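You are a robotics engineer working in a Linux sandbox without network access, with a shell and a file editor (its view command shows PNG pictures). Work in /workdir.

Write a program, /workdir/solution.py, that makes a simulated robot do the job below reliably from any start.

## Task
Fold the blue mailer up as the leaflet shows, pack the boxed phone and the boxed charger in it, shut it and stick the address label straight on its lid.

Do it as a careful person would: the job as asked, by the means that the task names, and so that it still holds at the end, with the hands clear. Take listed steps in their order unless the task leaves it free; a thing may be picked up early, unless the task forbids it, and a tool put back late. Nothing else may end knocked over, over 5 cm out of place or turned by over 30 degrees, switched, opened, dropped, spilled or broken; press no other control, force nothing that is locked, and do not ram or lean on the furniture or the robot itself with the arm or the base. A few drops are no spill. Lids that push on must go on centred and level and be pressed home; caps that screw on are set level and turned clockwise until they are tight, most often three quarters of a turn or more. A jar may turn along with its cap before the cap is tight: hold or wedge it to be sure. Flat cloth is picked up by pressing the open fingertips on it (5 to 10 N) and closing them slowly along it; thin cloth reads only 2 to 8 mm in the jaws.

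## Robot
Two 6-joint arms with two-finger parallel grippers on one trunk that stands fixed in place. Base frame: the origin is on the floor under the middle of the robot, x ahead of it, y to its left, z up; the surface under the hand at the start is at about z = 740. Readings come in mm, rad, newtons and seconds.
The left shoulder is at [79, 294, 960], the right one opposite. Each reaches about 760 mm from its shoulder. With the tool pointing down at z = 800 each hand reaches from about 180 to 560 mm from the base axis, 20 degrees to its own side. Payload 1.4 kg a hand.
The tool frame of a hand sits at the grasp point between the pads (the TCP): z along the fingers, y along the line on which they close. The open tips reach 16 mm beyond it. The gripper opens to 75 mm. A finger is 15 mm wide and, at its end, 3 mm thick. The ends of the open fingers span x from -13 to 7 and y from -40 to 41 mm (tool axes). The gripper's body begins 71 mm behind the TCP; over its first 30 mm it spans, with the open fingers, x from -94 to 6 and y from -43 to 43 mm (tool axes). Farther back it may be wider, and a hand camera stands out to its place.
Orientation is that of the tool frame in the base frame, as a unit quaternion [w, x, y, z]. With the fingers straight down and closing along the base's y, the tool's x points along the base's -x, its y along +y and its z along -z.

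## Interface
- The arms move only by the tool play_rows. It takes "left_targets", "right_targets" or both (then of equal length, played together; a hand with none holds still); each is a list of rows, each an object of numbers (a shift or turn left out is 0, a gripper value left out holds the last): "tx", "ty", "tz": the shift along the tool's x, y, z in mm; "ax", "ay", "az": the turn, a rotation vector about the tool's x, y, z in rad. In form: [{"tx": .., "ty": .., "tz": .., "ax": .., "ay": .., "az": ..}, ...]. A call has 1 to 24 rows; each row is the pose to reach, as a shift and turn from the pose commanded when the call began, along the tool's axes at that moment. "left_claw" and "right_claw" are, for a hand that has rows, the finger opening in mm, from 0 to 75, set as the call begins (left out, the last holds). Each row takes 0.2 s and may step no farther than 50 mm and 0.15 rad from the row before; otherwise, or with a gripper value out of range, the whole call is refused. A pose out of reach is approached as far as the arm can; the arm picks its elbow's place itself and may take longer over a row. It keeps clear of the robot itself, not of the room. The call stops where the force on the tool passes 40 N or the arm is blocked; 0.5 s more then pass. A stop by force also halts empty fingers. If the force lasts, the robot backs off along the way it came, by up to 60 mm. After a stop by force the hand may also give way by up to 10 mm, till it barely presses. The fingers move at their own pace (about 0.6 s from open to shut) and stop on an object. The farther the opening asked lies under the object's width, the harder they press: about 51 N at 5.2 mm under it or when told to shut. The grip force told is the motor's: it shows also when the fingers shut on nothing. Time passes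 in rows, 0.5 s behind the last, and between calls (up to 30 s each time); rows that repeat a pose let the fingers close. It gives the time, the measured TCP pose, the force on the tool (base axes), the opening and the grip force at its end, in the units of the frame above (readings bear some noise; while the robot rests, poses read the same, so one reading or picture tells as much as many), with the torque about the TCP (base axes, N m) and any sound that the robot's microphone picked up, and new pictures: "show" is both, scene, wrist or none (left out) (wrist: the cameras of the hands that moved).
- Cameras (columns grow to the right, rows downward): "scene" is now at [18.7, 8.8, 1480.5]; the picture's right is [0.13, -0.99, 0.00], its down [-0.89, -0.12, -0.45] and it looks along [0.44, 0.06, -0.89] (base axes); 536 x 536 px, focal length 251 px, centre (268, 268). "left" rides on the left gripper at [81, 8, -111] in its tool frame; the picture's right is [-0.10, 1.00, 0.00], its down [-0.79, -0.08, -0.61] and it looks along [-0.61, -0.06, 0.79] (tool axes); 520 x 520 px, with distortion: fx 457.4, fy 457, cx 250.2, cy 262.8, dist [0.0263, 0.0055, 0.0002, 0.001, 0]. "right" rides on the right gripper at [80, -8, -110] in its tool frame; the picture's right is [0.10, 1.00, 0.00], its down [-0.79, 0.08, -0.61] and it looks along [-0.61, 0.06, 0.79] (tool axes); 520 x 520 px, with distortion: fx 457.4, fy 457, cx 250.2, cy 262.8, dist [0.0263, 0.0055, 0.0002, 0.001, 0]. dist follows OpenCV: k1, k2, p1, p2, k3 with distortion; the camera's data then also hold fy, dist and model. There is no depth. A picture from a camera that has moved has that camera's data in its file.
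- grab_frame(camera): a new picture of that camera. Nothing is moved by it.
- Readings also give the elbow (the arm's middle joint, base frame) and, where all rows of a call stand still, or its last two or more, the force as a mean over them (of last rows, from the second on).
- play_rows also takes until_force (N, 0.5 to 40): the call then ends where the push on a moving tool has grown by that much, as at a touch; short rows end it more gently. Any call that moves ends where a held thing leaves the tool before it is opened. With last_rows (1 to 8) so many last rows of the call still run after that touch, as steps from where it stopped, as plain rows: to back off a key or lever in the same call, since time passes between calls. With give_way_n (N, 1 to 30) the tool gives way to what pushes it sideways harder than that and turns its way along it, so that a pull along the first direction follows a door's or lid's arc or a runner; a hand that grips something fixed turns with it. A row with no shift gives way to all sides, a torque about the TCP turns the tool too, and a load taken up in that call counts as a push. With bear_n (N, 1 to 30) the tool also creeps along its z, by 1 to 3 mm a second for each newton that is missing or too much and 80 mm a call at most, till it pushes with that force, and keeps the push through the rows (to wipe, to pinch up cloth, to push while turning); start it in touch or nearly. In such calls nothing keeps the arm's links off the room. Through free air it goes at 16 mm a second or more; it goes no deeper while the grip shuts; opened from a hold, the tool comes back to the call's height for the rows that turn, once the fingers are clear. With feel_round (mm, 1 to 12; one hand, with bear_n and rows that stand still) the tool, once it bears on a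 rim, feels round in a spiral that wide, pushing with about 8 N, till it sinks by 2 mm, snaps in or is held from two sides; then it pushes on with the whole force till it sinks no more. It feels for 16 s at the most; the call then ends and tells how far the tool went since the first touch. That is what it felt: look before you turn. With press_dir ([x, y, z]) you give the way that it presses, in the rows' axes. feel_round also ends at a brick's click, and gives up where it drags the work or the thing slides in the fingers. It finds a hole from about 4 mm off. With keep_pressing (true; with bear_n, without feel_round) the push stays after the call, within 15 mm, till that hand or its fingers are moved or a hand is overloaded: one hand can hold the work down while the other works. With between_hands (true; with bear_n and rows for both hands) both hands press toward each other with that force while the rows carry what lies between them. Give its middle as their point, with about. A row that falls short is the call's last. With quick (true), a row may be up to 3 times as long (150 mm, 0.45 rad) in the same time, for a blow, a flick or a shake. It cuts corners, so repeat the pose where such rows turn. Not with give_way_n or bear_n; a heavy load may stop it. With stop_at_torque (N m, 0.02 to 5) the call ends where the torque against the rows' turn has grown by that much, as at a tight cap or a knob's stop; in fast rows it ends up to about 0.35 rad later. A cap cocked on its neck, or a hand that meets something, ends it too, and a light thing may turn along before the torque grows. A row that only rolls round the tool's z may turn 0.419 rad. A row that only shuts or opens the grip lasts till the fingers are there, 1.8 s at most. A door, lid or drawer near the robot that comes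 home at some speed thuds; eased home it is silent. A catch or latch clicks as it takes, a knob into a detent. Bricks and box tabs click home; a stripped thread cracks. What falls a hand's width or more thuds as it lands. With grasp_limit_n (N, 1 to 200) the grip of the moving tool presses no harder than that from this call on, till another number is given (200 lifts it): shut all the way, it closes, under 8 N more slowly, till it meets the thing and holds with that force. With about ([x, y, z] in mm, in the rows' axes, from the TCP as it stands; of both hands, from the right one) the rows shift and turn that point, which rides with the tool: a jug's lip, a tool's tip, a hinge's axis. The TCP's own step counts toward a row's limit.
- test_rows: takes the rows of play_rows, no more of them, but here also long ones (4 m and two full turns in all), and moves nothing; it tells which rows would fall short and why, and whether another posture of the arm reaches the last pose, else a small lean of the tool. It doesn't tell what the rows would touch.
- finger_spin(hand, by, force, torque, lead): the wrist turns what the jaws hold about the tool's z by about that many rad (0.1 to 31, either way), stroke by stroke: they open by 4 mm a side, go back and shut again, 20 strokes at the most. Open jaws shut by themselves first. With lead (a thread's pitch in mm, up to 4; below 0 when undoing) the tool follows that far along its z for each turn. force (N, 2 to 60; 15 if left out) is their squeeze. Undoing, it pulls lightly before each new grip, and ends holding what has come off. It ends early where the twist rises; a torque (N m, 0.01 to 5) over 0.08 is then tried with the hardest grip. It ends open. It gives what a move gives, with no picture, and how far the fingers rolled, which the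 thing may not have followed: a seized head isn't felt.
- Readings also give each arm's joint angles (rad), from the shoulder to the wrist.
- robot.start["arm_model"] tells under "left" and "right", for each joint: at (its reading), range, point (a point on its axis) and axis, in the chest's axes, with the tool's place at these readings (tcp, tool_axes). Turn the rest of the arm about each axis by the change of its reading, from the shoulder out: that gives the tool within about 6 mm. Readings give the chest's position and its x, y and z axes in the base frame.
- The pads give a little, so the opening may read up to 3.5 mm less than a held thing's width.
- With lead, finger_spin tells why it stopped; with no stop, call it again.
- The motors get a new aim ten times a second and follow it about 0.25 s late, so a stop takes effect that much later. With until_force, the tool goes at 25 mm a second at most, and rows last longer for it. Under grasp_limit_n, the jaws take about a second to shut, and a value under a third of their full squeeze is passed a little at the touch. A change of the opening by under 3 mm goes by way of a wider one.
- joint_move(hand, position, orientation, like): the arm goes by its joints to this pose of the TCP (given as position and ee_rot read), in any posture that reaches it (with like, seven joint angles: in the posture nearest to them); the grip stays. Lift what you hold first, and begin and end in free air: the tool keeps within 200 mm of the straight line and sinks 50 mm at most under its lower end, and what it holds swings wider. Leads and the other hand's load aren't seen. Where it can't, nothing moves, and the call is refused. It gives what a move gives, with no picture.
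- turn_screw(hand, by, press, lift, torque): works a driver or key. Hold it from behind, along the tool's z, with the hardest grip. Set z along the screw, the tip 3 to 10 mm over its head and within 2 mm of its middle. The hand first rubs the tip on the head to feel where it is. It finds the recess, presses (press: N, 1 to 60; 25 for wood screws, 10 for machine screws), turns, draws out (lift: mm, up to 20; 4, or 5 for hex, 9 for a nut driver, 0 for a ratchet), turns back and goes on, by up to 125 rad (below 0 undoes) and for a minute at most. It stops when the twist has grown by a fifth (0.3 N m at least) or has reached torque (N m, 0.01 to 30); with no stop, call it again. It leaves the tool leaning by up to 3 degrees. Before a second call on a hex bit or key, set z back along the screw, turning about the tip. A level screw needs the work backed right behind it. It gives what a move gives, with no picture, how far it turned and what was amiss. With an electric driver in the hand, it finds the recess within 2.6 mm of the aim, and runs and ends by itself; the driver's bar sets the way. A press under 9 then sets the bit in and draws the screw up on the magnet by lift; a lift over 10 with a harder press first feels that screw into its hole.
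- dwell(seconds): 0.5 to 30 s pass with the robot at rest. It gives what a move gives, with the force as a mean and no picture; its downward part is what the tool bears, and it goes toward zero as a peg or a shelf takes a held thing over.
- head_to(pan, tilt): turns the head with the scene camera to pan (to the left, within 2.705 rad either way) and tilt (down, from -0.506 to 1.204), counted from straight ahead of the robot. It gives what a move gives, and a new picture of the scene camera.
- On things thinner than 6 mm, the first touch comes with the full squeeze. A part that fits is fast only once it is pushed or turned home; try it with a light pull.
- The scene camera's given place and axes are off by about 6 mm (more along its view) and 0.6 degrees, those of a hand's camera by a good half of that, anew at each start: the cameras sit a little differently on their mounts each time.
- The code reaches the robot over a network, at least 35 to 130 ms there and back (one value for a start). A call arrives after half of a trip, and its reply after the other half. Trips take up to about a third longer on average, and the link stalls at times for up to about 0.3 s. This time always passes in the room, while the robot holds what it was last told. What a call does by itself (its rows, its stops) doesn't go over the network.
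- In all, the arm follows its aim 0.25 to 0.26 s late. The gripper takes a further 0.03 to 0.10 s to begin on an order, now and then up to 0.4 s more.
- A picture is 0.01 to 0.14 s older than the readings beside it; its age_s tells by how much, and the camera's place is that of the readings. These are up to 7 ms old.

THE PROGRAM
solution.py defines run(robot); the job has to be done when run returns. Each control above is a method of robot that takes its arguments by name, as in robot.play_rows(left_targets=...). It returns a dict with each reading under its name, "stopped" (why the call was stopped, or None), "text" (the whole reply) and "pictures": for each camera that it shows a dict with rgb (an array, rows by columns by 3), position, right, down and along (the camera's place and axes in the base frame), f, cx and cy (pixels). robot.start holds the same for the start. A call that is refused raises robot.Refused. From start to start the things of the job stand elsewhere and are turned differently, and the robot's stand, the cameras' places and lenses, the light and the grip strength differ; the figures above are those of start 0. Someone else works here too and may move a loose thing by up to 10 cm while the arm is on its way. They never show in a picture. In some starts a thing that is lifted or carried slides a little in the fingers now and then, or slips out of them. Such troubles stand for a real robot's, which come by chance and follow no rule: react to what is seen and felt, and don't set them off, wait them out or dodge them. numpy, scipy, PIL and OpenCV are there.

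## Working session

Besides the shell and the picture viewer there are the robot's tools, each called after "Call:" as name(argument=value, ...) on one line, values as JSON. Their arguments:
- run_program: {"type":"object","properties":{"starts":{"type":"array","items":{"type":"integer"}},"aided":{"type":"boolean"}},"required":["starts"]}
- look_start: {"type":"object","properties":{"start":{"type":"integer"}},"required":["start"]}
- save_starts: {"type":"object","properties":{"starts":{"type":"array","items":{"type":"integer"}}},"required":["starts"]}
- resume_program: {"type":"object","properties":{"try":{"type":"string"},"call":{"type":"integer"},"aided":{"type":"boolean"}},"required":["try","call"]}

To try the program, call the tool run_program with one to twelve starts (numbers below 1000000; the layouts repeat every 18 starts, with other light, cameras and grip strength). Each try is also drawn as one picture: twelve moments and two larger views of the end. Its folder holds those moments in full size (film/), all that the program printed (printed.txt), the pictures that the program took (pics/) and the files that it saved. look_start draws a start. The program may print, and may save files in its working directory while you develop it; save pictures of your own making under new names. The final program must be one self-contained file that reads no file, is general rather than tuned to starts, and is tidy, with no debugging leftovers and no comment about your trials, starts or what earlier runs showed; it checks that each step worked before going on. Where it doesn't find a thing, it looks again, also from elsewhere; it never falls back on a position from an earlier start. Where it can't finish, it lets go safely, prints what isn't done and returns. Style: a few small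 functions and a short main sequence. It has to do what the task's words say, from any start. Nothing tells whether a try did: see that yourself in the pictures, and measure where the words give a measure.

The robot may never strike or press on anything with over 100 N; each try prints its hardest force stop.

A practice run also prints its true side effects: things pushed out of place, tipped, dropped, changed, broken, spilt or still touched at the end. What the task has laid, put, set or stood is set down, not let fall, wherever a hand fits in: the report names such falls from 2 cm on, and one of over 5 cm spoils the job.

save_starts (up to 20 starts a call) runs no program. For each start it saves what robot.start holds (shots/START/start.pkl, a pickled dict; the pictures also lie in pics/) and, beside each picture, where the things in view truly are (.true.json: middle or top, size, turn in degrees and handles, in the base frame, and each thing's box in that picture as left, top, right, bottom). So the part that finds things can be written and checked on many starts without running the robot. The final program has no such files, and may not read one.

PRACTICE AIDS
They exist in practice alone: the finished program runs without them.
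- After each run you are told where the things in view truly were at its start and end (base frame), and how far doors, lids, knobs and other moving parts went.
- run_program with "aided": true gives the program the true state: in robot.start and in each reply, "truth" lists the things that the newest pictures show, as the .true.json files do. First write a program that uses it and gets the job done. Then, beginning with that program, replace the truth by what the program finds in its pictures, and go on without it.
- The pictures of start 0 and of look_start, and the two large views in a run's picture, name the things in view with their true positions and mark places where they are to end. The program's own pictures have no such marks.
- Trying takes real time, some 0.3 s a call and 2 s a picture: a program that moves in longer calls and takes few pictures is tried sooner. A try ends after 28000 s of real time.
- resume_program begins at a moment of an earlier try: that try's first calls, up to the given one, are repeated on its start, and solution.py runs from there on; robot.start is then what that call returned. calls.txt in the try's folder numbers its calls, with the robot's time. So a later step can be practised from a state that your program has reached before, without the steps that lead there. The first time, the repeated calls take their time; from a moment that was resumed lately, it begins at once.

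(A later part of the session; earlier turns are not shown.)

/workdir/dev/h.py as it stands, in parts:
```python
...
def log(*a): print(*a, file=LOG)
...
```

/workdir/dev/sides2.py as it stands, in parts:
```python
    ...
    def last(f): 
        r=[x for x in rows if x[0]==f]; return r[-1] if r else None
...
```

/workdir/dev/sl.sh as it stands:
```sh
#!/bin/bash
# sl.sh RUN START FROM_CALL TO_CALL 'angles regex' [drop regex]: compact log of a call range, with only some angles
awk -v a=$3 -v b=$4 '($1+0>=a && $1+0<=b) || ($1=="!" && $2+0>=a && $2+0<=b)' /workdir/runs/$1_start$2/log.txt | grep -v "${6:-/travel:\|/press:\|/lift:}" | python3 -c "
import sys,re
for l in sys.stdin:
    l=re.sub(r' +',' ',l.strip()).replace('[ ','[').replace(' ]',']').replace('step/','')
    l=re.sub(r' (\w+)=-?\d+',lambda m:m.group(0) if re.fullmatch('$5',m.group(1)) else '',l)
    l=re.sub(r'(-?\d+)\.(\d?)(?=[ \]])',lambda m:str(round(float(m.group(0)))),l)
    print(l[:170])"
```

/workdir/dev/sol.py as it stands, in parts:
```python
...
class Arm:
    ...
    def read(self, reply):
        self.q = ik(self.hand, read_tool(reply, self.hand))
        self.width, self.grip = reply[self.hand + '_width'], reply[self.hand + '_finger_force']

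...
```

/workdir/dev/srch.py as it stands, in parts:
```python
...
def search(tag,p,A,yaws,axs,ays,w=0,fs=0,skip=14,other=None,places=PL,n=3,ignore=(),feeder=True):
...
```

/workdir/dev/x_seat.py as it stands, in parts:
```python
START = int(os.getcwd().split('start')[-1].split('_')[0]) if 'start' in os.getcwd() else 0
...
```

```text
truly, parts that move: blue mailer left front ear turns from 90 (shut) to 0 (open) degrees: -0 at the start, -24 to 172 on the way, 89.7 at the end; blue mailer left outer wall turns from 90 (shut) to 0 (open) degrees: -0 at the start, -0 to 91.9 on the way, 89.6 at the end; blue mailer left wall top turns from 90 (shut) to 0 (open) degrees: -0 at the start, -1.4 to 90.9 on the way, 82.6 at the end; blue mailer left inner wall turns from 90 (shut) to 0 (open) degrees: -0 at the start, -0.7 to 109.5 on the way, 96.7 at the end; blue mailer front wall turns from 90 (shut) to 0 (open) degrees: 0 at the start, 0 to 148.1 on the way, 82.6 at the end; blue mailer left back ear turns from 90 (shut) to 0 (open) degrees: 0 at the start, -29.6 to 171.9 on the way, 89.5 at the end; blue mailer right front ear turns from 90 (shut) to 0 (open) degrees: -0 at the start, -24 to 172 on the way, 89.5 at the end; blue mailer back wall turns from 90 (shut) to 0 (open) degrees: -0 at the start, -0.4 to 148.2 on the way, 91.2 at the end
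END 848 M[372 19 4.3] lfe=90 lo=90 lt=83 li=97 F=83 lbe=90 rfe=90 B=91 lw=89 Lid=91 ro=90 rt=82 ri=97 rbe=90 rw=89 Tk=88

start 107: the program ran to its end; ended at 854 s after 453 calls; force stops 0; side effects: none; picture: runs/099_start107/film.png
truly, at the start (base frame, mm): blue mailer middle [362.0, 111.0, 741.0], turned -106.0 degrees; boxed phone middle [363.0, -242.0, 749.0], turned -59.0 degrees; blue mailer inside top [366.0, 110.0, 743.0], turned -106.0 degrees; boxed charger middle [548.0, -146.0, 750.0], turned 154.0 degrees; address label middle [393.0, 434.0, 815.0], turned -82.0 degrees; blue mailer right inner wall middle [308.0, -75.0, 741.0], turned to -0.0 degrees (shut 90.0, open 0.0); blue mailer left front ear middle [316.0, 242.0, 741.0], turned to -0.0 degrees (shut 90.0, open 0.0); blue mailer right wall top middle [317.0, -43.0, 741.0], turned to -0.0 degrees (shut 90.0, open 0.0); blue mailer right outer wall middle [327.0, -9.0, 741.0], turned to -0.0 degrees (shut 90.0, open 0.0); blue mailer left outer wall middle [398.0, 231.0, 741.0], turned to -0.0 degrees (shut 90.0, open 0.0); blue mailer left wall top middle [408.0, 264.0, 741.0], turned to -0.0 degrees (shut 90.0, open 0.0); blue mailer front wall middle [283.0, 134.0, 741.0], turned to 0.0 degrees (shut 90.0, open 0.0); blue mailer right back ear middle [409.0, -20.0, 741.0], turned to 0.0 degrees (shut 90.0, open 0.0); blue mailer right front ear middle [252.0, 26.0, 741.0], turned to -0.0 degrees (shut 90.0, open 0.0); blue mailer left inner wall middle [417.0, 297.0, 741.0], turned to -0.0 degrees (shut 90.0, open 0.0); blue mailer left back ear middle [472.0, 196.0, 741.0], turned to 0.0 degrees (shut 90.0, open 0.0)
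truly, at the end (base frame, mm): blue mailer middle [388.0, 22.0, 741.0], turned -97.0 degrees; boxed phone middle [362.0, -301.0, 749.0], turned -59.0 degrees; blue mailer inside top [392.0, 22.0, 743.0], turned -97.0 degrees; boxed charger middle [521.0, -208.0, 750.0], turned 154.0 degrees; address label middle [393.0, 434.0, 815.0], turned -82.0 degrees; blue mailer right lid wing middle [464.0, -93.0, 848.0], turned to 0.0 degrees (shut 90.0, open 0.0); blue mailer left lid wing middle [490.0, 115.0, 848.0], turned to 0.0 degrees (shut 90.0, open 0.0); blue mailer tuck flap middle [503.0, 8.0, 921.0], turned to 0.3 degrees (shut 90.0, open 0.0); blue mailer left front ear middle [353.0, 139.0, 772.0], turned to 15.6 degrees (shut 90.0, open 0.0); blue mailer right back ear middle [439.0, -97.0, 769.0], turned to -9.2 degrees (shut 90.0, open 0.0); blue mailer left inner wall middle [412.0, 214.0, 742.0], turned to -0.0 degrees (shut 90.0, open 0.0); blue mailer lid middle [477.0, 11.0, 848.0], turned to -0.6 degrees (shut 90.0, open 0.0); blue mailer left wall top middle [408.0, 181.0, 742.0], turned to 0.2 degrees (shut 90.0, open 0.0); blue mailer left back ear middle [466.0, 126.0, 769.0], turned to -9.3 degrees (shut 90.0, open 0.0); blue mailer right inner wall middle [365.0, -170.0, 742.0], turned to -0.1 degrees (shut 90.0, open 0.0); blue mailer right wall top middle [369.0, -137.0, 742.0], turned to -0.1 degrees (shut 90.0, open 0.0)
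truly, parts that move: blue mailer right inner wall turns from 90 (shut) to 0 (open) degrees: -0 at the start, -0.1 to 0.4 on the way, -0.1 at the end; blue mailer left front ear turns from 90 (shut) to 0 (open) degrees: -0 at the start, -23.2 to 32.9 on the way, 15.6 at the end; blue mailer right wall top turns from 90 (shut) to 0 (open) degrees: -0 at the start, -0.4 to 0.1 on the way, -0.1 at the end; blue mailer right outer wall turns from 90 (shut) to 0 (open) degrees: -0 at the start, -0.7 to 0.8 on the way, 0.1 at the end; blue mailer left outer wall turns from 90 (shut) to 0 (open) degrees: -0 at the start, -0 to 0.8 on the way, 0 at the end; blue mailer left wall top turns from 90 (shut) to 0 (open) degrees: -0 at the start, -0 to 0.2 on the way, 0.2 at the end; blue mailer front wall turns from 90 (shut) to 0 (open) degrees: 0 at the start, 0 to 147.7 on the way, 82.9 at the end; blue mailer right back ear turns from 90 (shut) to 0 (open) degrees: 0 at the start, -32.1 to 0.1 on the way, -9.2 at the end
fold the left front ear FAILED Trouble('it does not work') 453 M[388 22 -7.0] lfe=16 F=83 rbe=-9 rfe=-9 lbe=-9 B=71
```

```bash
cd /workdir; cat > dev/drags.py <<'E'
import re,sys,glob
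for f in sorted(glob.glob(f'/workdir/runs/{sys.argv[1]}_start*/log.txt')):
    k=f.split('start')[1].split('/')[0]
    if sys.argv[2:] and k not in sys.argv[2:]: continue
    L=[l for l in open(f)]; out=''; n=0
    for i,l in enumerate(L):
        if 'TRACK' in l and out:
            n+=1
            if n<=2: print(k,out)
            out=''
        if 'DRAG' in l:
            R=[x for x in L[i+1:i+7] if 'seat_wall' in x][:2]; s=re.search(r' ([lr]) \[',R[0]).group(1)
            g=lambda x,n:(re.search(r' '+n+r'=(-?\d+)',x) or [0,'0'])[1]
            p=lambda x:[round(abs(float(v))) for v in re.search(r'\[([^\]]*)\]',x).group(1).split()]
            if not out: out=f"{s} F{g(R[0],'F')} B{g(R[0],'B')} e{g(R[0],s+'fe')}/{g(R[0],s+'be')}"
            G=lambda x:re.search(r' g(\d+)',x).group(1)
            out+=f" |{g(R[0],s+'t')}>{g(R[1],s+'t')} g{G(R[0])}/{G(R[1])} z{p(R[1])[2]}"+(' CLICK' if any('click' in x for x in L[i-3:i+5]) else '')
E
python3 dev/drags.py 099; python3 dev/sides.py 099 93 101 103 105 106 | grep ' S: '
```

```text
100 l F83 B83 e90/90 |70>81 g4/4 z3 CLICK
100 r F83 B83 e90/90 |70>80 g3/4 z5 CLICK
101 l F83 B83 e90/90 |59>63 g3/3 z4 |60>61 g6/23 z5 |59>61 g3/3 z6 |59>60 g22/24 z16 |60>60 g4/3 z5 |59>60 g23/24 z20 |60>61 g14/15 z17 |59>61 g16/18 z17 |59>61 g15/17 z10 |60>64 g9/7 z4
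101 l F83 B83 e90/90 |59>62 g4/5 z5 |59>62 g4/3 z9 |59>62 g4/4 z11 |59>60 g20/21 z19 |60>62 g9/10 z5 |60>60 g25/27 z18 |60>61 g11/14 z15 |59>60 g22/24 z16 |59>61 g18/20 z14 |60>64 g9/7 z4
103 l F84 B83 e90/90 |70>81 g4/4 z4 CLICK
103 r F84 B83 e90/90 |69>83 g4/4 z4 CLICK
105 l F83 B83 e90/90 |56>60 g3/4 z6 |59>61 g4/4 z5 |59>61 g3/3 z8 |60>61 g8/34 z16 |60>64 g4/5 z6 |60>61 g9/11 z18 |60>62 g12/13 z16 |59>61 g22/24 z18 |59>61 g22/24 z18 |60>61 g30/30 z18
105 l F83 B83 e90/90 |59>64 g4/3 z8 |59>64 g5/4 z5 |60>64 g4/4 z6 |59>61 g27/29 z20 |60>63 g4/4 z5 |60>61 g29/32 z19 |59>61 g21/24 z19 |58>61 g26/29 z20 |59>63 g21/24 z20 |60>64 g7/6 z4
106 l F84 B83 e90/90 |69>83 g4/5 z4 CLICK
106 r F83 B83 e90/90 |69>85 g3/4 z8 CLICK
90 l F85 B83 e90/90 |70>81 g4/4 z4 CLICK
90 r F84 B83 e90/90 |69>81 g4/4 z3 CLICK
91 l F84 B84 e90/90 |69>82 g4/4 z9 CLICK
91 r F84 B83 e90/90 |72>84 g3/4 z4 CLICK
92 l F84 B84 e90/90 |57>60 g3/4 z7 |59>60 g5/7 z8 |58>60 g4/3 z6 |59>61 g6/10 z11 |60>61 g4/6 z8 |57>60 g4/3 z5 |60>61 g12/13 z15 |58>60 g30/31 z17 |58>60 g30/30 z17 |57>60 g4/6 z3
92 l F84 B84 e90/90 |57>62 g3/4 z8 |58>61 g4/4 z6 |58>62 g5/4 z10 |58>59 g38/38 z23 |59>61 g4/4 z6 |59>60 g18/18 z21 |59>61 g18/19 z20 |59>61 g18/18 z20 |59>61 g17/19 z17 |59>60 g23/24 z18
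93 l F84 B83 e90/90 |61>72 g4/4 z5 |62>65 g3/2 z5 |61>66 g3/3 z5 |61>66 g11/9 z5 |61>65 g7/6 z5 |60>61 g25/26 z15 |61>62 g21/22 z16 |61>61 g27/28 z16 |60>62 g27/28 z15 |61>64 g18/20 z12
93 l F84 B83 e90/90 |60>69 g4/4 z5 |61>65 g4/3 z5 |60>66 g4/3 z5 |60>61 g28/28 z20 |62>71 g6/7 z5 |62>62 g22/22 z17 |61>62 g28/29 z18 |62>62 g28/29 z18 |61>63 g28/29 z15 |62>71 g9/8 z4
95 l F84 B84 e90/90 |54>60 g3/3 z7 |58>60 g3/4 z5 |58>60 g3/3 z6 |59>61 g9/9 z10 |60>61 g5/9 z11 |60>61 g9/9 z15 |60>61 g9/12 z14 |59>60 g22/24 z15 |58>60 g27/27 z17 |59>61 g17/19 z18
95 l F84 B84 e90/90 |56>61 g4/3 z10 |59>64 g4/6 z9 |58>61 g4/4 z8 |60>64 g5/7 z8 |60>65 g7/19 z14 |60>61 g8/10 z17 |60>61 g13/15 z16 |59>61 g15/17 z20 |59>61 g14/16 z15 |60>64 g6/8 z5
97 l F84 B84 e90/90 |70>82 g4/4 z5 CLICK
97 r F84 B83 e89/89 |70>79 g4/4 z3 |78>85 g4/4 z4 CLICK
101 l@429 S: 0/14/25 0/14/29 0/14/33 0/0/12 R: 0/0/12 0/0/11 51/4/32 51/3/28 90/7/36 B: 92/13/45 92/22/51 92/36/51 92/54/51 83/63/54 82/59/62 83/55/69 85/40/93 F: 88/59/94 89/60/102 Z: 89/60/105 90/60/118
103 l@393 S: 0/15/30 0/15/33 0/15/38 0/2/15 R: 0/2/15 0/2/16 53/5/19 90/9/22 B: 92/17/32 92/32/34 92/42/34 92/60/33 91/73/32 88/81/32 86/81/38 86/80/43 87/78/62 F: 89/92/60 89/92/69 Z: 89/92/72 90/70/109 CLICK
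103 r@458 S: 0/16/21 0/17/25 0/17/28 0/2/8 R: 0/2/8 50/8/14 49/10/17 90/10/14 B: 92/19/20 92/26/22 92/34/22 92/46/22 92/56/21 92/72/21 92/85/21 92/85/22 92/85/23 88/91/40 F: 89/91/66 89/90/71 Z: 89/90/74 90/69/109 CLICK
105 l@516 S: 0/15/30 0/15/34 0/0/12 R: 0/0/12 51/4/30 50/3/27 90/5/30 B: 91/13/44 92/16/52 92/22/56 91/30/58 91/38/61 91/49/61 82/57/66 84/51/77 84/48/83 90/43/119 F: 88/46/106 89/48/113 Z: 90/48/118 90/53/123
106 l@428 S: TROUBLE 0/14/26 0/14/30 0/14/33 0/0/12 R: 0/0/12 0/0/10 50/3/24 52/3/23 90/5/25 B: 92/13/37 92/25/42 92/42/42 91/58/40 86/83/38 87/81/52 F: 89/91/57 89/91/69 Z: 89/91/73 90/70/108 CLICK
106 r@560 S: 0/15/20 0/15/22 0/16/26 0/16/29 0/16/32 0/2/11 R: 0/2/11 0/0/10 41/10/36 45/9/33 90/10/32 B: 92/20/47 92/39/49 91/64/48 85/69/57 88/81/74 F: 89/89/74 89/88/75 Z: 89/87/79 90/69/109 CLICK
93 l@389 S: 0/15/17 0/13/19 0/14/24 0/14/26 0/14/30 0/14/33 0/0/11 R: 0/0/11 51/3/27 50/2/26 90/7/31 B: 92/15/43 92/39/44 92/60/41 85/66/50 86/60/61 89/57/104 F: 88/58/95 89/60/102 Z: 89/60/105 90/63/115
```

```bash
cd /workdir; python3 dev/sides.py 099 90 91 92 95 97 100 | grep ' S: '; for s in "101 436 462" "105 520 545" "103 468 484"; do set -- $s; echo "--- $1"; bash dev/sl.sh 099 $1 $2 $3 'lo|lt|li|ro|rt|ri' | grep 'raise_side\|bend_top\|fold_side:' | sed 's/fold_side\///; s/ | M\[[^]]*\]//' | cut -c1-100; done
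```

```text
100 l@496 S: 0/14/20 0/0/3 0/14/25 0/14/30 4/15/38 0/0/18 R: 0/0/18 0/0/17 53/3/22 52/2/22 90/8/27 B: 86/73/45 F: 89/90/61 89/90/72 Z: 89/76/91 90/69/109 CLICK
100 r@563 S: 0/16/28 0/16/30 0/16/35 0/3/13 R: 0/3/13 0/2/13 52/6/18 50/8/21 91/9/16 B: 86/81/36 F: 89/89/68 89/89/74 Z: 89/85/81 90/69/109 CLICK
90 l@333 S: 0/14/18 0/13/19 0/14/22 0/14/31 0/14/35 0/0/13 R: 0/0/14 52/3/20 53/2/20 90/5/20 B: 85/77/43 F: 89/92/65 89/92/70 Z: 89/75/93 90/70/107 CLICK
90 r@392 S: 0/16/20 0/16/26 0/16/29 0/16/34 0/0/11 R: 0/0/11 0/0/12 51/7/18 52/7/18 90/9/18 B: 85/80/38 F: 89/90/63 89/90/71 Z: 89/90/74 90/69/109 CLICK
91 l@465 S: 0/15/30 0/15/35 0/0/13 R: 0/0/14 52/3/20 52/3/19 90/3/19 B: 85/76/45 F: 89/92/67 89/92/69 Z: 89/91/73 90/70/108 CLICK
91 r@526 S: 0/16/26 0/16/32 2/16/34 0/2/13 R: 0/2/13 52/6/17 50/7/20 90/8/16 B: 86/83/34 F: 89/89/66 89/89/73 Z: 89/89/76 90/70/108 CLICK
92 l@439 S: 0/15/26 0/14/33 0/0/11 R: 0/0/11 0/0/12 53/4/25 53/2/22 90/6/29 B: 84/18/103 F: 90/15/135 90/26/133 Z: 90/32/130 90/53/122
95 l@395 S: 0/14/24 0/14/28 0/14/33 0/0/12 R: 0/0/12 50/4/29 52/3/26 90/5/29 B: 83/13/110 F: 90/10/138 90/22/133 Z: 90/32/131 90/53/122
97 l@321 S: 0/15/24 0/15/27 0/14/32 0/13/39 0/0/14 R: 0/0/14 52/3/22 53/3/22 90/7/26 B: 87/68/48 F: 88/85/65 89/89/72 Z: 89/90/75 90/70/108 CLICK
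97 r@384 S: 0/16/30 0/16/35 0/2/13 R: 0/2/13 52/6/18 52/5/17 90/9/18 B: 86/83/33 F: 89/91/60 89/91/70 Z: 89/90/73 90/70/108 CLICK
--- 101
437 raise_side:1317 l [-19 234 3] e[-3 -2 -1] w0 g43 r4 li=12
438 raise_side:1318 l [-19 226 5] e[-3 1 1] w0 g43 r7 li=11
440 raise_side:1319 l [-15 144 79] e[1 4 -3] w0 g43 r3 lo=51 lt=4 li=32
442 raise_side:1321 l [-16 161 53] e[0 3 -1] w40 g0 r4 lo=51 lt=3 li=28
443 raise_side:1322 l [-14 106 79] e[2 -6 2] w40 g0 r6 lo=90 lt=7 li=36
444 bend_top/bend_top:1340 l [-14 100 75] e[2 -6 1] w40 g0 r9 lo=92 lt=13 li=45
445 bend_top/bend_top:1340 l [-15 98 71] e[1 -4 0] w40 g0 r8 lo=92 lt=22 li=51
446 bend_top/bend_top:1340 l [-15 96 68] e[1 -3 0] w40 g0 r8 lo=92 lt=36 li=51
447 bend_top/bend_top:1340 l [-14 95 62] e[2 -2 -2] w40 g1 r8 lo=92 lt=54 li=51
448 bend_top/bend_top:1340 l [-15 96 57] e[1 -1 -3] w40 g1 r7 lo=83 lt=63 li=54
449 bend_top/bend_top:1340 l [-13 95 54] e[3 -2 -1] w40 g1 r6 lo=82 lt=59 li=62
450 bend_top/bend_top:1340 l [-14 95 53] e[2 -2 0] w41 g2 r8 lo=83 lt=55 li=69
451 bend_top/bend_top:1340 l [-14 98 49] e[2 0 -3] w40 g3 r9 lo=85 lt=40 li=93
452 fold_side:1358 l [-18 87 27] e[-2 -1 -3] w40 g0 r4 lo=88 lt=59 li=94
453 fold_side:1359 l [-19 84 26] e[1 0 0] w24 g1 r5 lo=89 lt=60 li=102
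--- 105
523 raise_side:1317 l [-17 234 4] e[-1 -1 0] w0 g44 r3 li=12
524 raise_side:1318 l [-17 225 4] e[-1 0 0] w0 g44 r5 li=12
526 raise_side:1319 l [-16 143 80] e[0 3 -2] w0 g44 r3 lo=51 lt=4 li=30
528 raise_side:1321 l [-14 161 53] e[2 3 -1] w40 g0 r4 lo=50 lt=3 li=27
529 raise_side:1322 l [-13 104 83] e[3 -8 7] w40 g0 r5 lo=90 lt=5 li=30
530 bend_top/bend_top:1340 l [-13 96 78] e[3 -10 4] w40 g0 r5 lo=91 lt=13 li=44
531 bend_top/bend_top:1340 l [-13 94 74] e[3 -7 4] w40 g0 r7 lo=92 lt=16 li=52
532 bend_top/bend_top:1340 l [-13 92 71] e[3 -7 3] w40 g0 r7 lo=92 lt=22 li=56
533 bend_top/bend_top:1340 l [-13 92 68] e[3 -6 2] w40 g0 r7 lo=91 lt=30 li=58
534 bend_top/bend_top:1340 l [-13 91 64] e[3 -6 1] w40 g1 r7 lo=91 lt=38 li=61
535 bend_top/bend_top:1340 l [-13 92 60] e[3 -5 0] w40 g1 r6 lo=91 lt=49 li=61
536 bend_top/bend_top:1340 l [-14 95 55] e[2 -2 -3] w40 g1 r8 lo=82 lt=57 li=66
537 bend_top/bend_top:1340 l [-14 95 53] e[2 -2 0] w40 g3 r8 lo=84 lt=51 li=77
538 bend_top/bend_top:1340 l [-14 95 52] e[2 -3 0] w40 g2 r7 lo=84 lt=48 li=83
539 bend_top/bend_top:1340 l [-15 101 42] e[1 3 -9] w40 g2 r7 lo=90 lt=43 li=119
540 fold_side:1358 l [-18 85 30] e[-2 -3 -1] w40 g0 r4 lo=88 lt=46 li=106
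541 fold_side:1359 l [-18 83 28] e[2 -1 2] w24 g1 r4 lo=89 lt=48 li=113
--- 103
469 raise_side:1319 r [-21 -149 76] e[-5 -9 -6] w0 g38 r5 rt=8 ri=14 ro=50 lo=90 lt=89 li=91
471 raise_side:1321 r [-22 -162 50] e[-6 -4 -4] w40 g0 r6 rt=10 ri=17 ro=49 lo=90 lt=89 li=91
472 raise_side:1322 r [-19 -109 75] e[-3 3 -1] w40 g0 r6 rt=10 ri=14 ro=90 lo=90 lt=88 li=91
473 bend_top/bend_top:1340 r [-19 -104 73] e[-3 3 -2] w40 g0 r6 rt=19 ri=20 ro=92 lo=90 lt=88 li=91
474 bend_top/bend_top:1340 r [-19 -103 71] e[-3 0 0] w40 g0 r10 rt=26 ri=22 ro=92 lo=90 lt=88 li=91
475 bend_top/bend_top:1340 r [-19 -102 70] e[-3 -1 0] w40 g0 r8 rt=34 ri=22 ro=92 lo=90 lt=88 li=91
476 bend_top/bend_top:1340 r [-18 -100 68] e[-2 -1 -1] w40 g0 r7 rt=46 ri=22 ro=92 lo=90 lt=88 li=91
477 bend_top/bend_top:1340 r [-18 -100 66] e[-2 -2 0] w40 g0 r9 rt=56 ri=21 ro=92 lo=90 lt=88 li=91
478 bend_top/bend_top:1340 r [-18 -99 62] e[-2 -1 -1] w40 g0 r8 rt=72 ri=21 ro=92 lo=90 lt=88 li=91
479 bend_top/bend_top:1340 r [-17 -99 60] e[-1 -3 0] w40 g1 r11 rt=85 ri=21 ro=92 lo=90 lt=88 li=91
480 bend_top/bend_top:1340 r [-17 -100 59] e[-1 -3 2] w40 g1 r13 rt=85 ri=22 ro=92 lo=90 lt=88 li=91
481 bend_top/bend_top:1340 r [-17 -100 59] e[-1 -4 2] w40 g1 r15 rt=85 ri=23 ro=92 lo=90 lt=88 li=91
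482 bend_top/bend_top:1340 r [-16 -101 52] e[0 -4 -4] w41 g2 r10 rt=91 ri=40 ro=88 lo=90 lt=88 li=91
483 fold_side:1358 r [-19 -88 27] e[-3 0 -3] w40 g1 r4 rt=91 ri=66 ro=89 lo=90 lt=88 li=91
484 fold_side:1359 r [-20 -82 25] e[0 2 -1] w24 g1 r5 rt=90 ri=71 ro=89 lo=90 lt=88 li=91
```

```bash
cd /workdir
bash dev/sl.sh 099 107 255 330 'F|B|lfe' '/travel:\|/lift:\|/press:\|together' | sed -n '/fold_front/,$p' | tail -22 | cut -c1-120; cat > dev/chg.py <<'E'
"""chg.py RUN START FROM_STEP names...: where these angles change by 2 or more"""
import re,sys
on=False; last={}
for l in open(f'/workdir/runs/{sys.argv[1]}_start{sys.argv[2]}/log.txt'):
    on=on or l.startswith('=== '+sys.argv[3]+' ')
    if on and '|' in l:
        now={n:int((re.search(' '+n+r'=(-?\d+)',l) or [0,0])[1]) for n in sys.argv[4:]}
        if any(abs(now[n]-last.get(n,-99))>=2 for n in now): print(l.split()[0],l.split()[1].split('/')[-2][:9]+'/'+l.split()[1].split('/')[-1],*now.values(),end='; '); last=now
print()
E
for s in 100 91 106; do python3 dev/chg.py 099 $s 11 lt rt F; done
```

```text
608 release/lift:550 81 80 83; 696 step/fold_wing:1404 79 78 83; 718 step/fold_tuck:1420 81 78 83; 
571 release/lift:550 86 83 84; 642 fold_wing/squeeze:1269 84 81 83; 
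608 release/lift:550 85 87 83; 682 step/fold_wing:1404 84 85 83; 710 fold_wing/squeeze:1269 82 84 83; 776 shut_lid/lift:550 83 82 83; 
```

```bash
cd /workdir; grep '^===' runs/099_start107/log.txt | tail -2 | cut -c1-100;  bash dev/sl.sh 099 107 330 400 'F|B|lfe' '/travel:\|/lift:\|together' | head -24 | cut -c1-130; bash dev/sl.sh 099 100 585 610 'rt|ri|lt' '/travel:' | sed 's/fold_side\///; s/ | M\[[^]]*\]//' | cut -c1-100 | tail -14
```

```text
=== 5 fold the left front ear (call 249, clock 470, real 426, cpu 21) M[368 37 -2.0] lfe=-9 F=83 rbe
=== stop fold the left front ear FAILED Trouble('it does not work') M[388 22 -7.0] lfe=16 F=83 rbe=-
330 fold_ear:1251 l [-16 79 65] e[-7 0 -4] w0 g35 r6 | M[393 33 -6] lfe=14 F=100 B=68
332 fold_ear/right_wall:1262 l [-53 59 50] e[11 -1 2] w0 g34 r5 | M[393 33 -6] lfe=14 F=83 B=68
333 fold_ear/right_wall:1263 l [-84 101 62] e[-2 1 -2] w0 g35 r6 | M[393 33 -6] lfe=14 F=83 B=68
338 TRACK ['s', 'l'] err [1 -2 0] lfe:14/14 rt:4/-0 ro:-4/0 lt:5/0 F:83/83 li:5/0 (1.0s)
345 TRACK ['s', 'l'] err [1 0 0] rt:4/-0 ro:-4/0 (0.2s)
349 TRACK ['s', 'r'] err [0 0 0] lt:5/0 li:5/0 (0.2s)
354 line_up/slide_mailer:1083 l [-48 223 2] e[-6 0 2] w0 g40 r4 | M[369 31 0] lfe=14 F=83 B=68
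354 line_up/slide_mailer:1083 r [2 -228 1] e[-6 -1 1] w0 g40 r8 | M[369 31 0] lfe=14 F=83 B=68
355 line_up/slide_mailer:1083 l [-48 223 2] e[-6 1 2] w0 g40 r3 | M[369 31 0] lfe=14 F=83 B=68
355 line_up/slide_mailer:1083 r [4 -227 1] e[-4 -1 1] w0 g40 r7 | M[369 31 0] lfe=14 F=83 B=68
364 TRACK ['s', 'l', 'r'] err [0 0 0] rt:4/-0 ro:-4/0 lo:-4/0 lt:4/0 li:4/-0 (0.2s)
367 TRACK ['s', 'r'] err [0 0 0] ri:3/0 lfe:11/14 rt:5/-0 ro:-3/0 lo:-3/0 lt:4/0 li:4/-0 Tk:-4/0 (0.2s)
369 hold/press:541 r [-12 -39 8] e[-2 -1 -2] w0 g40 r3 | M[370 31 0] lfe=14 F=83 B=69
370 hold/press:542 r [-15 -40 6] e[-5 -2 2] w0 g40 r21 | M[370 31 0] lfe=14 F=83 B=69
375 fold_ear:1246 l [-75 115 22] e[5 0 2] w0 g37 r3 | M[370 31 0] lfe=14 F=83 B=69
376 fold_ear:1247 l [-68 123 18] e[2 1 -2] w0 g37 r3 | M[370 31 0] lfe=14 F=83 B=69
377 fold_ear/follow:555 l [-45 127 21] e[8 1 1] w0 g37 r4 | M[370 31 0] lfe=16 F=83 B=69
378 fold_ear/follow:555 l [-50 126 19] e[3 0 -1] w0 g38 r2 | M[370 31 0] lfe=14 F=83 B=69
379 fold_ear/follow:555 l [-38 118 20] e[-3 -2 -2] w0 g38 r4 | M[370 31 0] lfe=29 F=84 B=69
380 fold_ear/follow:555 l [-39 106 22] e[-13 -3 -3] w0 g37 r7 | M[370 31 0] lfe=33 F=95 B=69
381 fold_ear/follow:555 l [-23 109 27] e[2 0 2] w0 g37 r8 | M[378 30 -5] lfe=32 F=95 B=69
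382 fold_ear/follow:555 l [-33 92 25] e[-9 -2 -2] w0 g37 r6 | M[379 30 -5] lfe=25 F=96 B=69
383 fold_ear/follow:555 l [-32 92 26] e[-8 -2 -2] w0 g37 r7 | M[379 30 -5] lfe=25 F=96 B=69
384 fold_ear/follow:555 l [-18 94 31] e[6 -1 3] w0 g37 r3 | M[385 28 -9] lfe=23 F=96 B=70
589 seat_wall:1999 r [-31 -103 5] e[-3 -3 -1] w22 g0 r6 lt=81 ri=100 rt=80
590 seat_wall:2000 r [-36 -92 78] e[1 -2 0] w22 g0 r6 lt=81 ri=100 rt=79
591 seat_wall:2004 r [-15 -90 81] e[-1 0 1] w0 g35 r9 lt=81 ri=100 rt=79
593 seat_wall/press:541 r [-13 -90 74] e[1 0 0] w0 g35 r8 lt=81 ri=100 rt=79
594 seat_wall/press:542 r [-29 -94 52] e[-15 -4 -16] w0 g35 r5 lt=81 ri=100 rt=80
595 seat_wall/press:546 r [-16 -90 80] e[-2 0 0] w0 g35 r4 lt=81 ri=100 rt=80
597 seat_wall/press:541 r [-8 -90 71] e[-1 -3 -3] w0 g35 r9 lt=81 ri=100 rt=80
598 seat_wall/press:542 r [-24 -93 54] e[-17 -5 -14] w0 g34 r8 lt=81 ri=100 rt=80
599 seat_wall/press:546 r [-9 -85 82] e[-2 2 2] w0 g35 r3 lt=81 ri=100 rt=80
601 seat_wall/press:541 r [2 -84 75] e[2 2 1] w0 g35 r5 lt=81 ri=100 rt=80
602 seat_wall/press:542 r [-19 -93 50] e[-19 -8 -18] w0 g35 r9 lt=81 ri=100 rt=80
603 seat_wall/lift:550 r [-19 -91 75] e[0 2 0] w0 g35 r4 lt=81 ri=99 rt=80
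607 TRACK ['s', 'r'] err [0 1 0] lt:88/81 li:91/98 F:84/83 B:82/83 ri:91/99 rt:88/80 ro:90/90 (0.3s)
608 release/lift:550 l [-14 45 86] e[-3 2 -1] w0 g39 r3 lt=81 ri=99 rt=80
```

```bash
cd /workdir; bash dev/sl.sh 099 107 249 280 'F|lfe' '/travel:\|/lift:\|together\|press' | head -18 | cut -c1-110; echo;  bash dev/sl.sh 099 103 200 300 'F|lfe' '/travel:\|/lift:\|together\|press' | grep -m8 'fold_ear' | cut -c1-110; for r in 096 098 099; do for d in runs/${r}_start*; do python3 - $d <<'E'
import re,sys
L=open(sys.argv[1]+'/log.txt').read()
for k,n in ((5,'lfe'),(6,'rfe'),(7,'rbe'),(8,'lbe')):
    m=re.search(rf'=== {k} .*?(?====)',L,re.S)
    if m:
        t=re.findall(rf'TRACK.* {n}:(-?\d+)/(-?\d+)',m.group(0)); c=m.group(0).count('fold_ear/follow')
        if c>10: print(sys.argv[1][5:],n,c,t[-4:])
E
done; done
```

```text
249 TRACK ['s', 'l'] err [0 -1 0] ri:3/0 rt:4/-0 ro:-4/-0 lo:-4/0 lt:4/-0 F:83/83 rbe:-12/-9 rfe:-4/-9 li:4/0 
254 TRACK ['s', 'r'] err [0 0 0] ri:4/0 rt:4/-0 ro:-3/0 rbe:-12/-9 Tk:-4/0 (0.2s)
261 fold_ear:1246 l [-77 114 22] e[3 0 2] w0 g40 r4 | M[369 38 -2] lfe=-9 F=83
262 fold_ear:1247 l [-68 124 18] e[2 1 -2] w0 g40 r4 | M[369 38 -2] lfe=-9 F=83
263 fold_ear/follow:555 l [-50 126 19] e[3 0 -1] w0 g40 r5 | M[369 38 -2] lfe=9 F=83
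264 fold_ear/follow:555 l [-38 118 21] e[-2 -2 -1] w0 g40 r6 | M[369 38 -2] lfe=29 F=88
265 fold_ear/follow:555 l [-40 106 21] e[-15 -3 -4] w0 g40 r7 | M[369 38 -2] lfe=32 F=95
266 fold_ear/follow:555 l [-18 109 29] e[8 0 4] w0 g40 r4 | M[380 36 -8] lfe=26 F=96
267 fold_ear/follow:555 l [-19 109 29] e[7 0 4] w0 g40 r3 | M[380 36 -8] lfe=26 F=96
268 fold_ear/follow:555 l [-26 97 27] e[-1 2 0] w0 g40 r7 | M[380 36 -9] lfe=20 F=97
269 fold_ear:1250 l [-64 60 17] e[-16 0 -7] w0 g40 r5 | M[380 36 -9] lfe=13 F=83
270 fold_ear:1251 l [-16 80 65] e[-8 0 -4] w0 g40 r4 | M[384 36 -11] lfe=13 F=99
272 fold_ear/right_wall:1262 l [-52 59 50] e[12 -1 2] w0 g40 r5 | M[384 36 -11] lfe=13 F=83
273 fold_ear/right_wall:1263 l [-82 100 63] e[0 0 0] w0 g40 r5 | M[384 36 -11] lfe=13 F=83
278 TRACK ['s', 'l'] err [0 -2 0] lfe:13/13 rt:4/-0 ro:-4/0 lt:5/0 F:83/83 rfe:-5/-9 li:5/0 Tk:-3/0 (0.9s)

284 fold_ear:1246 l [-81 115 20] e[0 0 0] w0 g42 r4 | M[380 35 -2] F=83 lfe=-9
285 fold_ear:1247 l [-68 124 19] e[2 1 -1] w0 g42 r3 | M[380 35 -2] F=83 lfe=-9
286 fold_ear/follow:555 l [-49 126 21] e[4 0 1] w0 g42 r5 | M[380 35 -2] F=83 lfe=14
287 fold_ear/follow:555 l [-39 118 22] e[-3 -2 0] w0 g42 r5 | M[381 35 -2] F=90 lfe=30
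288 fold_ear/follow:555 l [-30 109 22] e[-5 0 -2] w0 g42 r6 | M[381 35 -2] F=92 lfe=58
289 fold_ear/follow:555 l [-23 94 30] e[1 -1 2] w0 g42 r4 | M[381 35 -2] F=83 lfe=97
290 fold_ear:1250 l [-51 60 21] e[-2 1 -2] w0 g42 r3 | M[381 35 -2] F=61 lfe=172
291 fold_ear:1251 l [-7 81 69] e[2 1 1] w0 g41 r4 | M[381 35 -2] F=66 lfe=90
096_start56 lfe 12 [('14', '14'), ('81', '83')]
096_start63 lfe 11 [('14', '15'), ('82', '85')]
098_start72 lfe 12 [('86', '90')]
098_start72 rfe 16 [('47', '48'), ('51', '48'), ('89', '90')]
098_start86 lfe 16 [('17', '17'), ('87', '90')]
098_start89 lfe 11 [('88', '91')]
099_start100 lfe 15 [('14', '14'), ('86', '91')]
099_start107 lfe 30 [('14', '14'), ('11', '14'), ('15', '15'), ('15', '16')]
099_start93 lfe 12 [('83', '87')]
```

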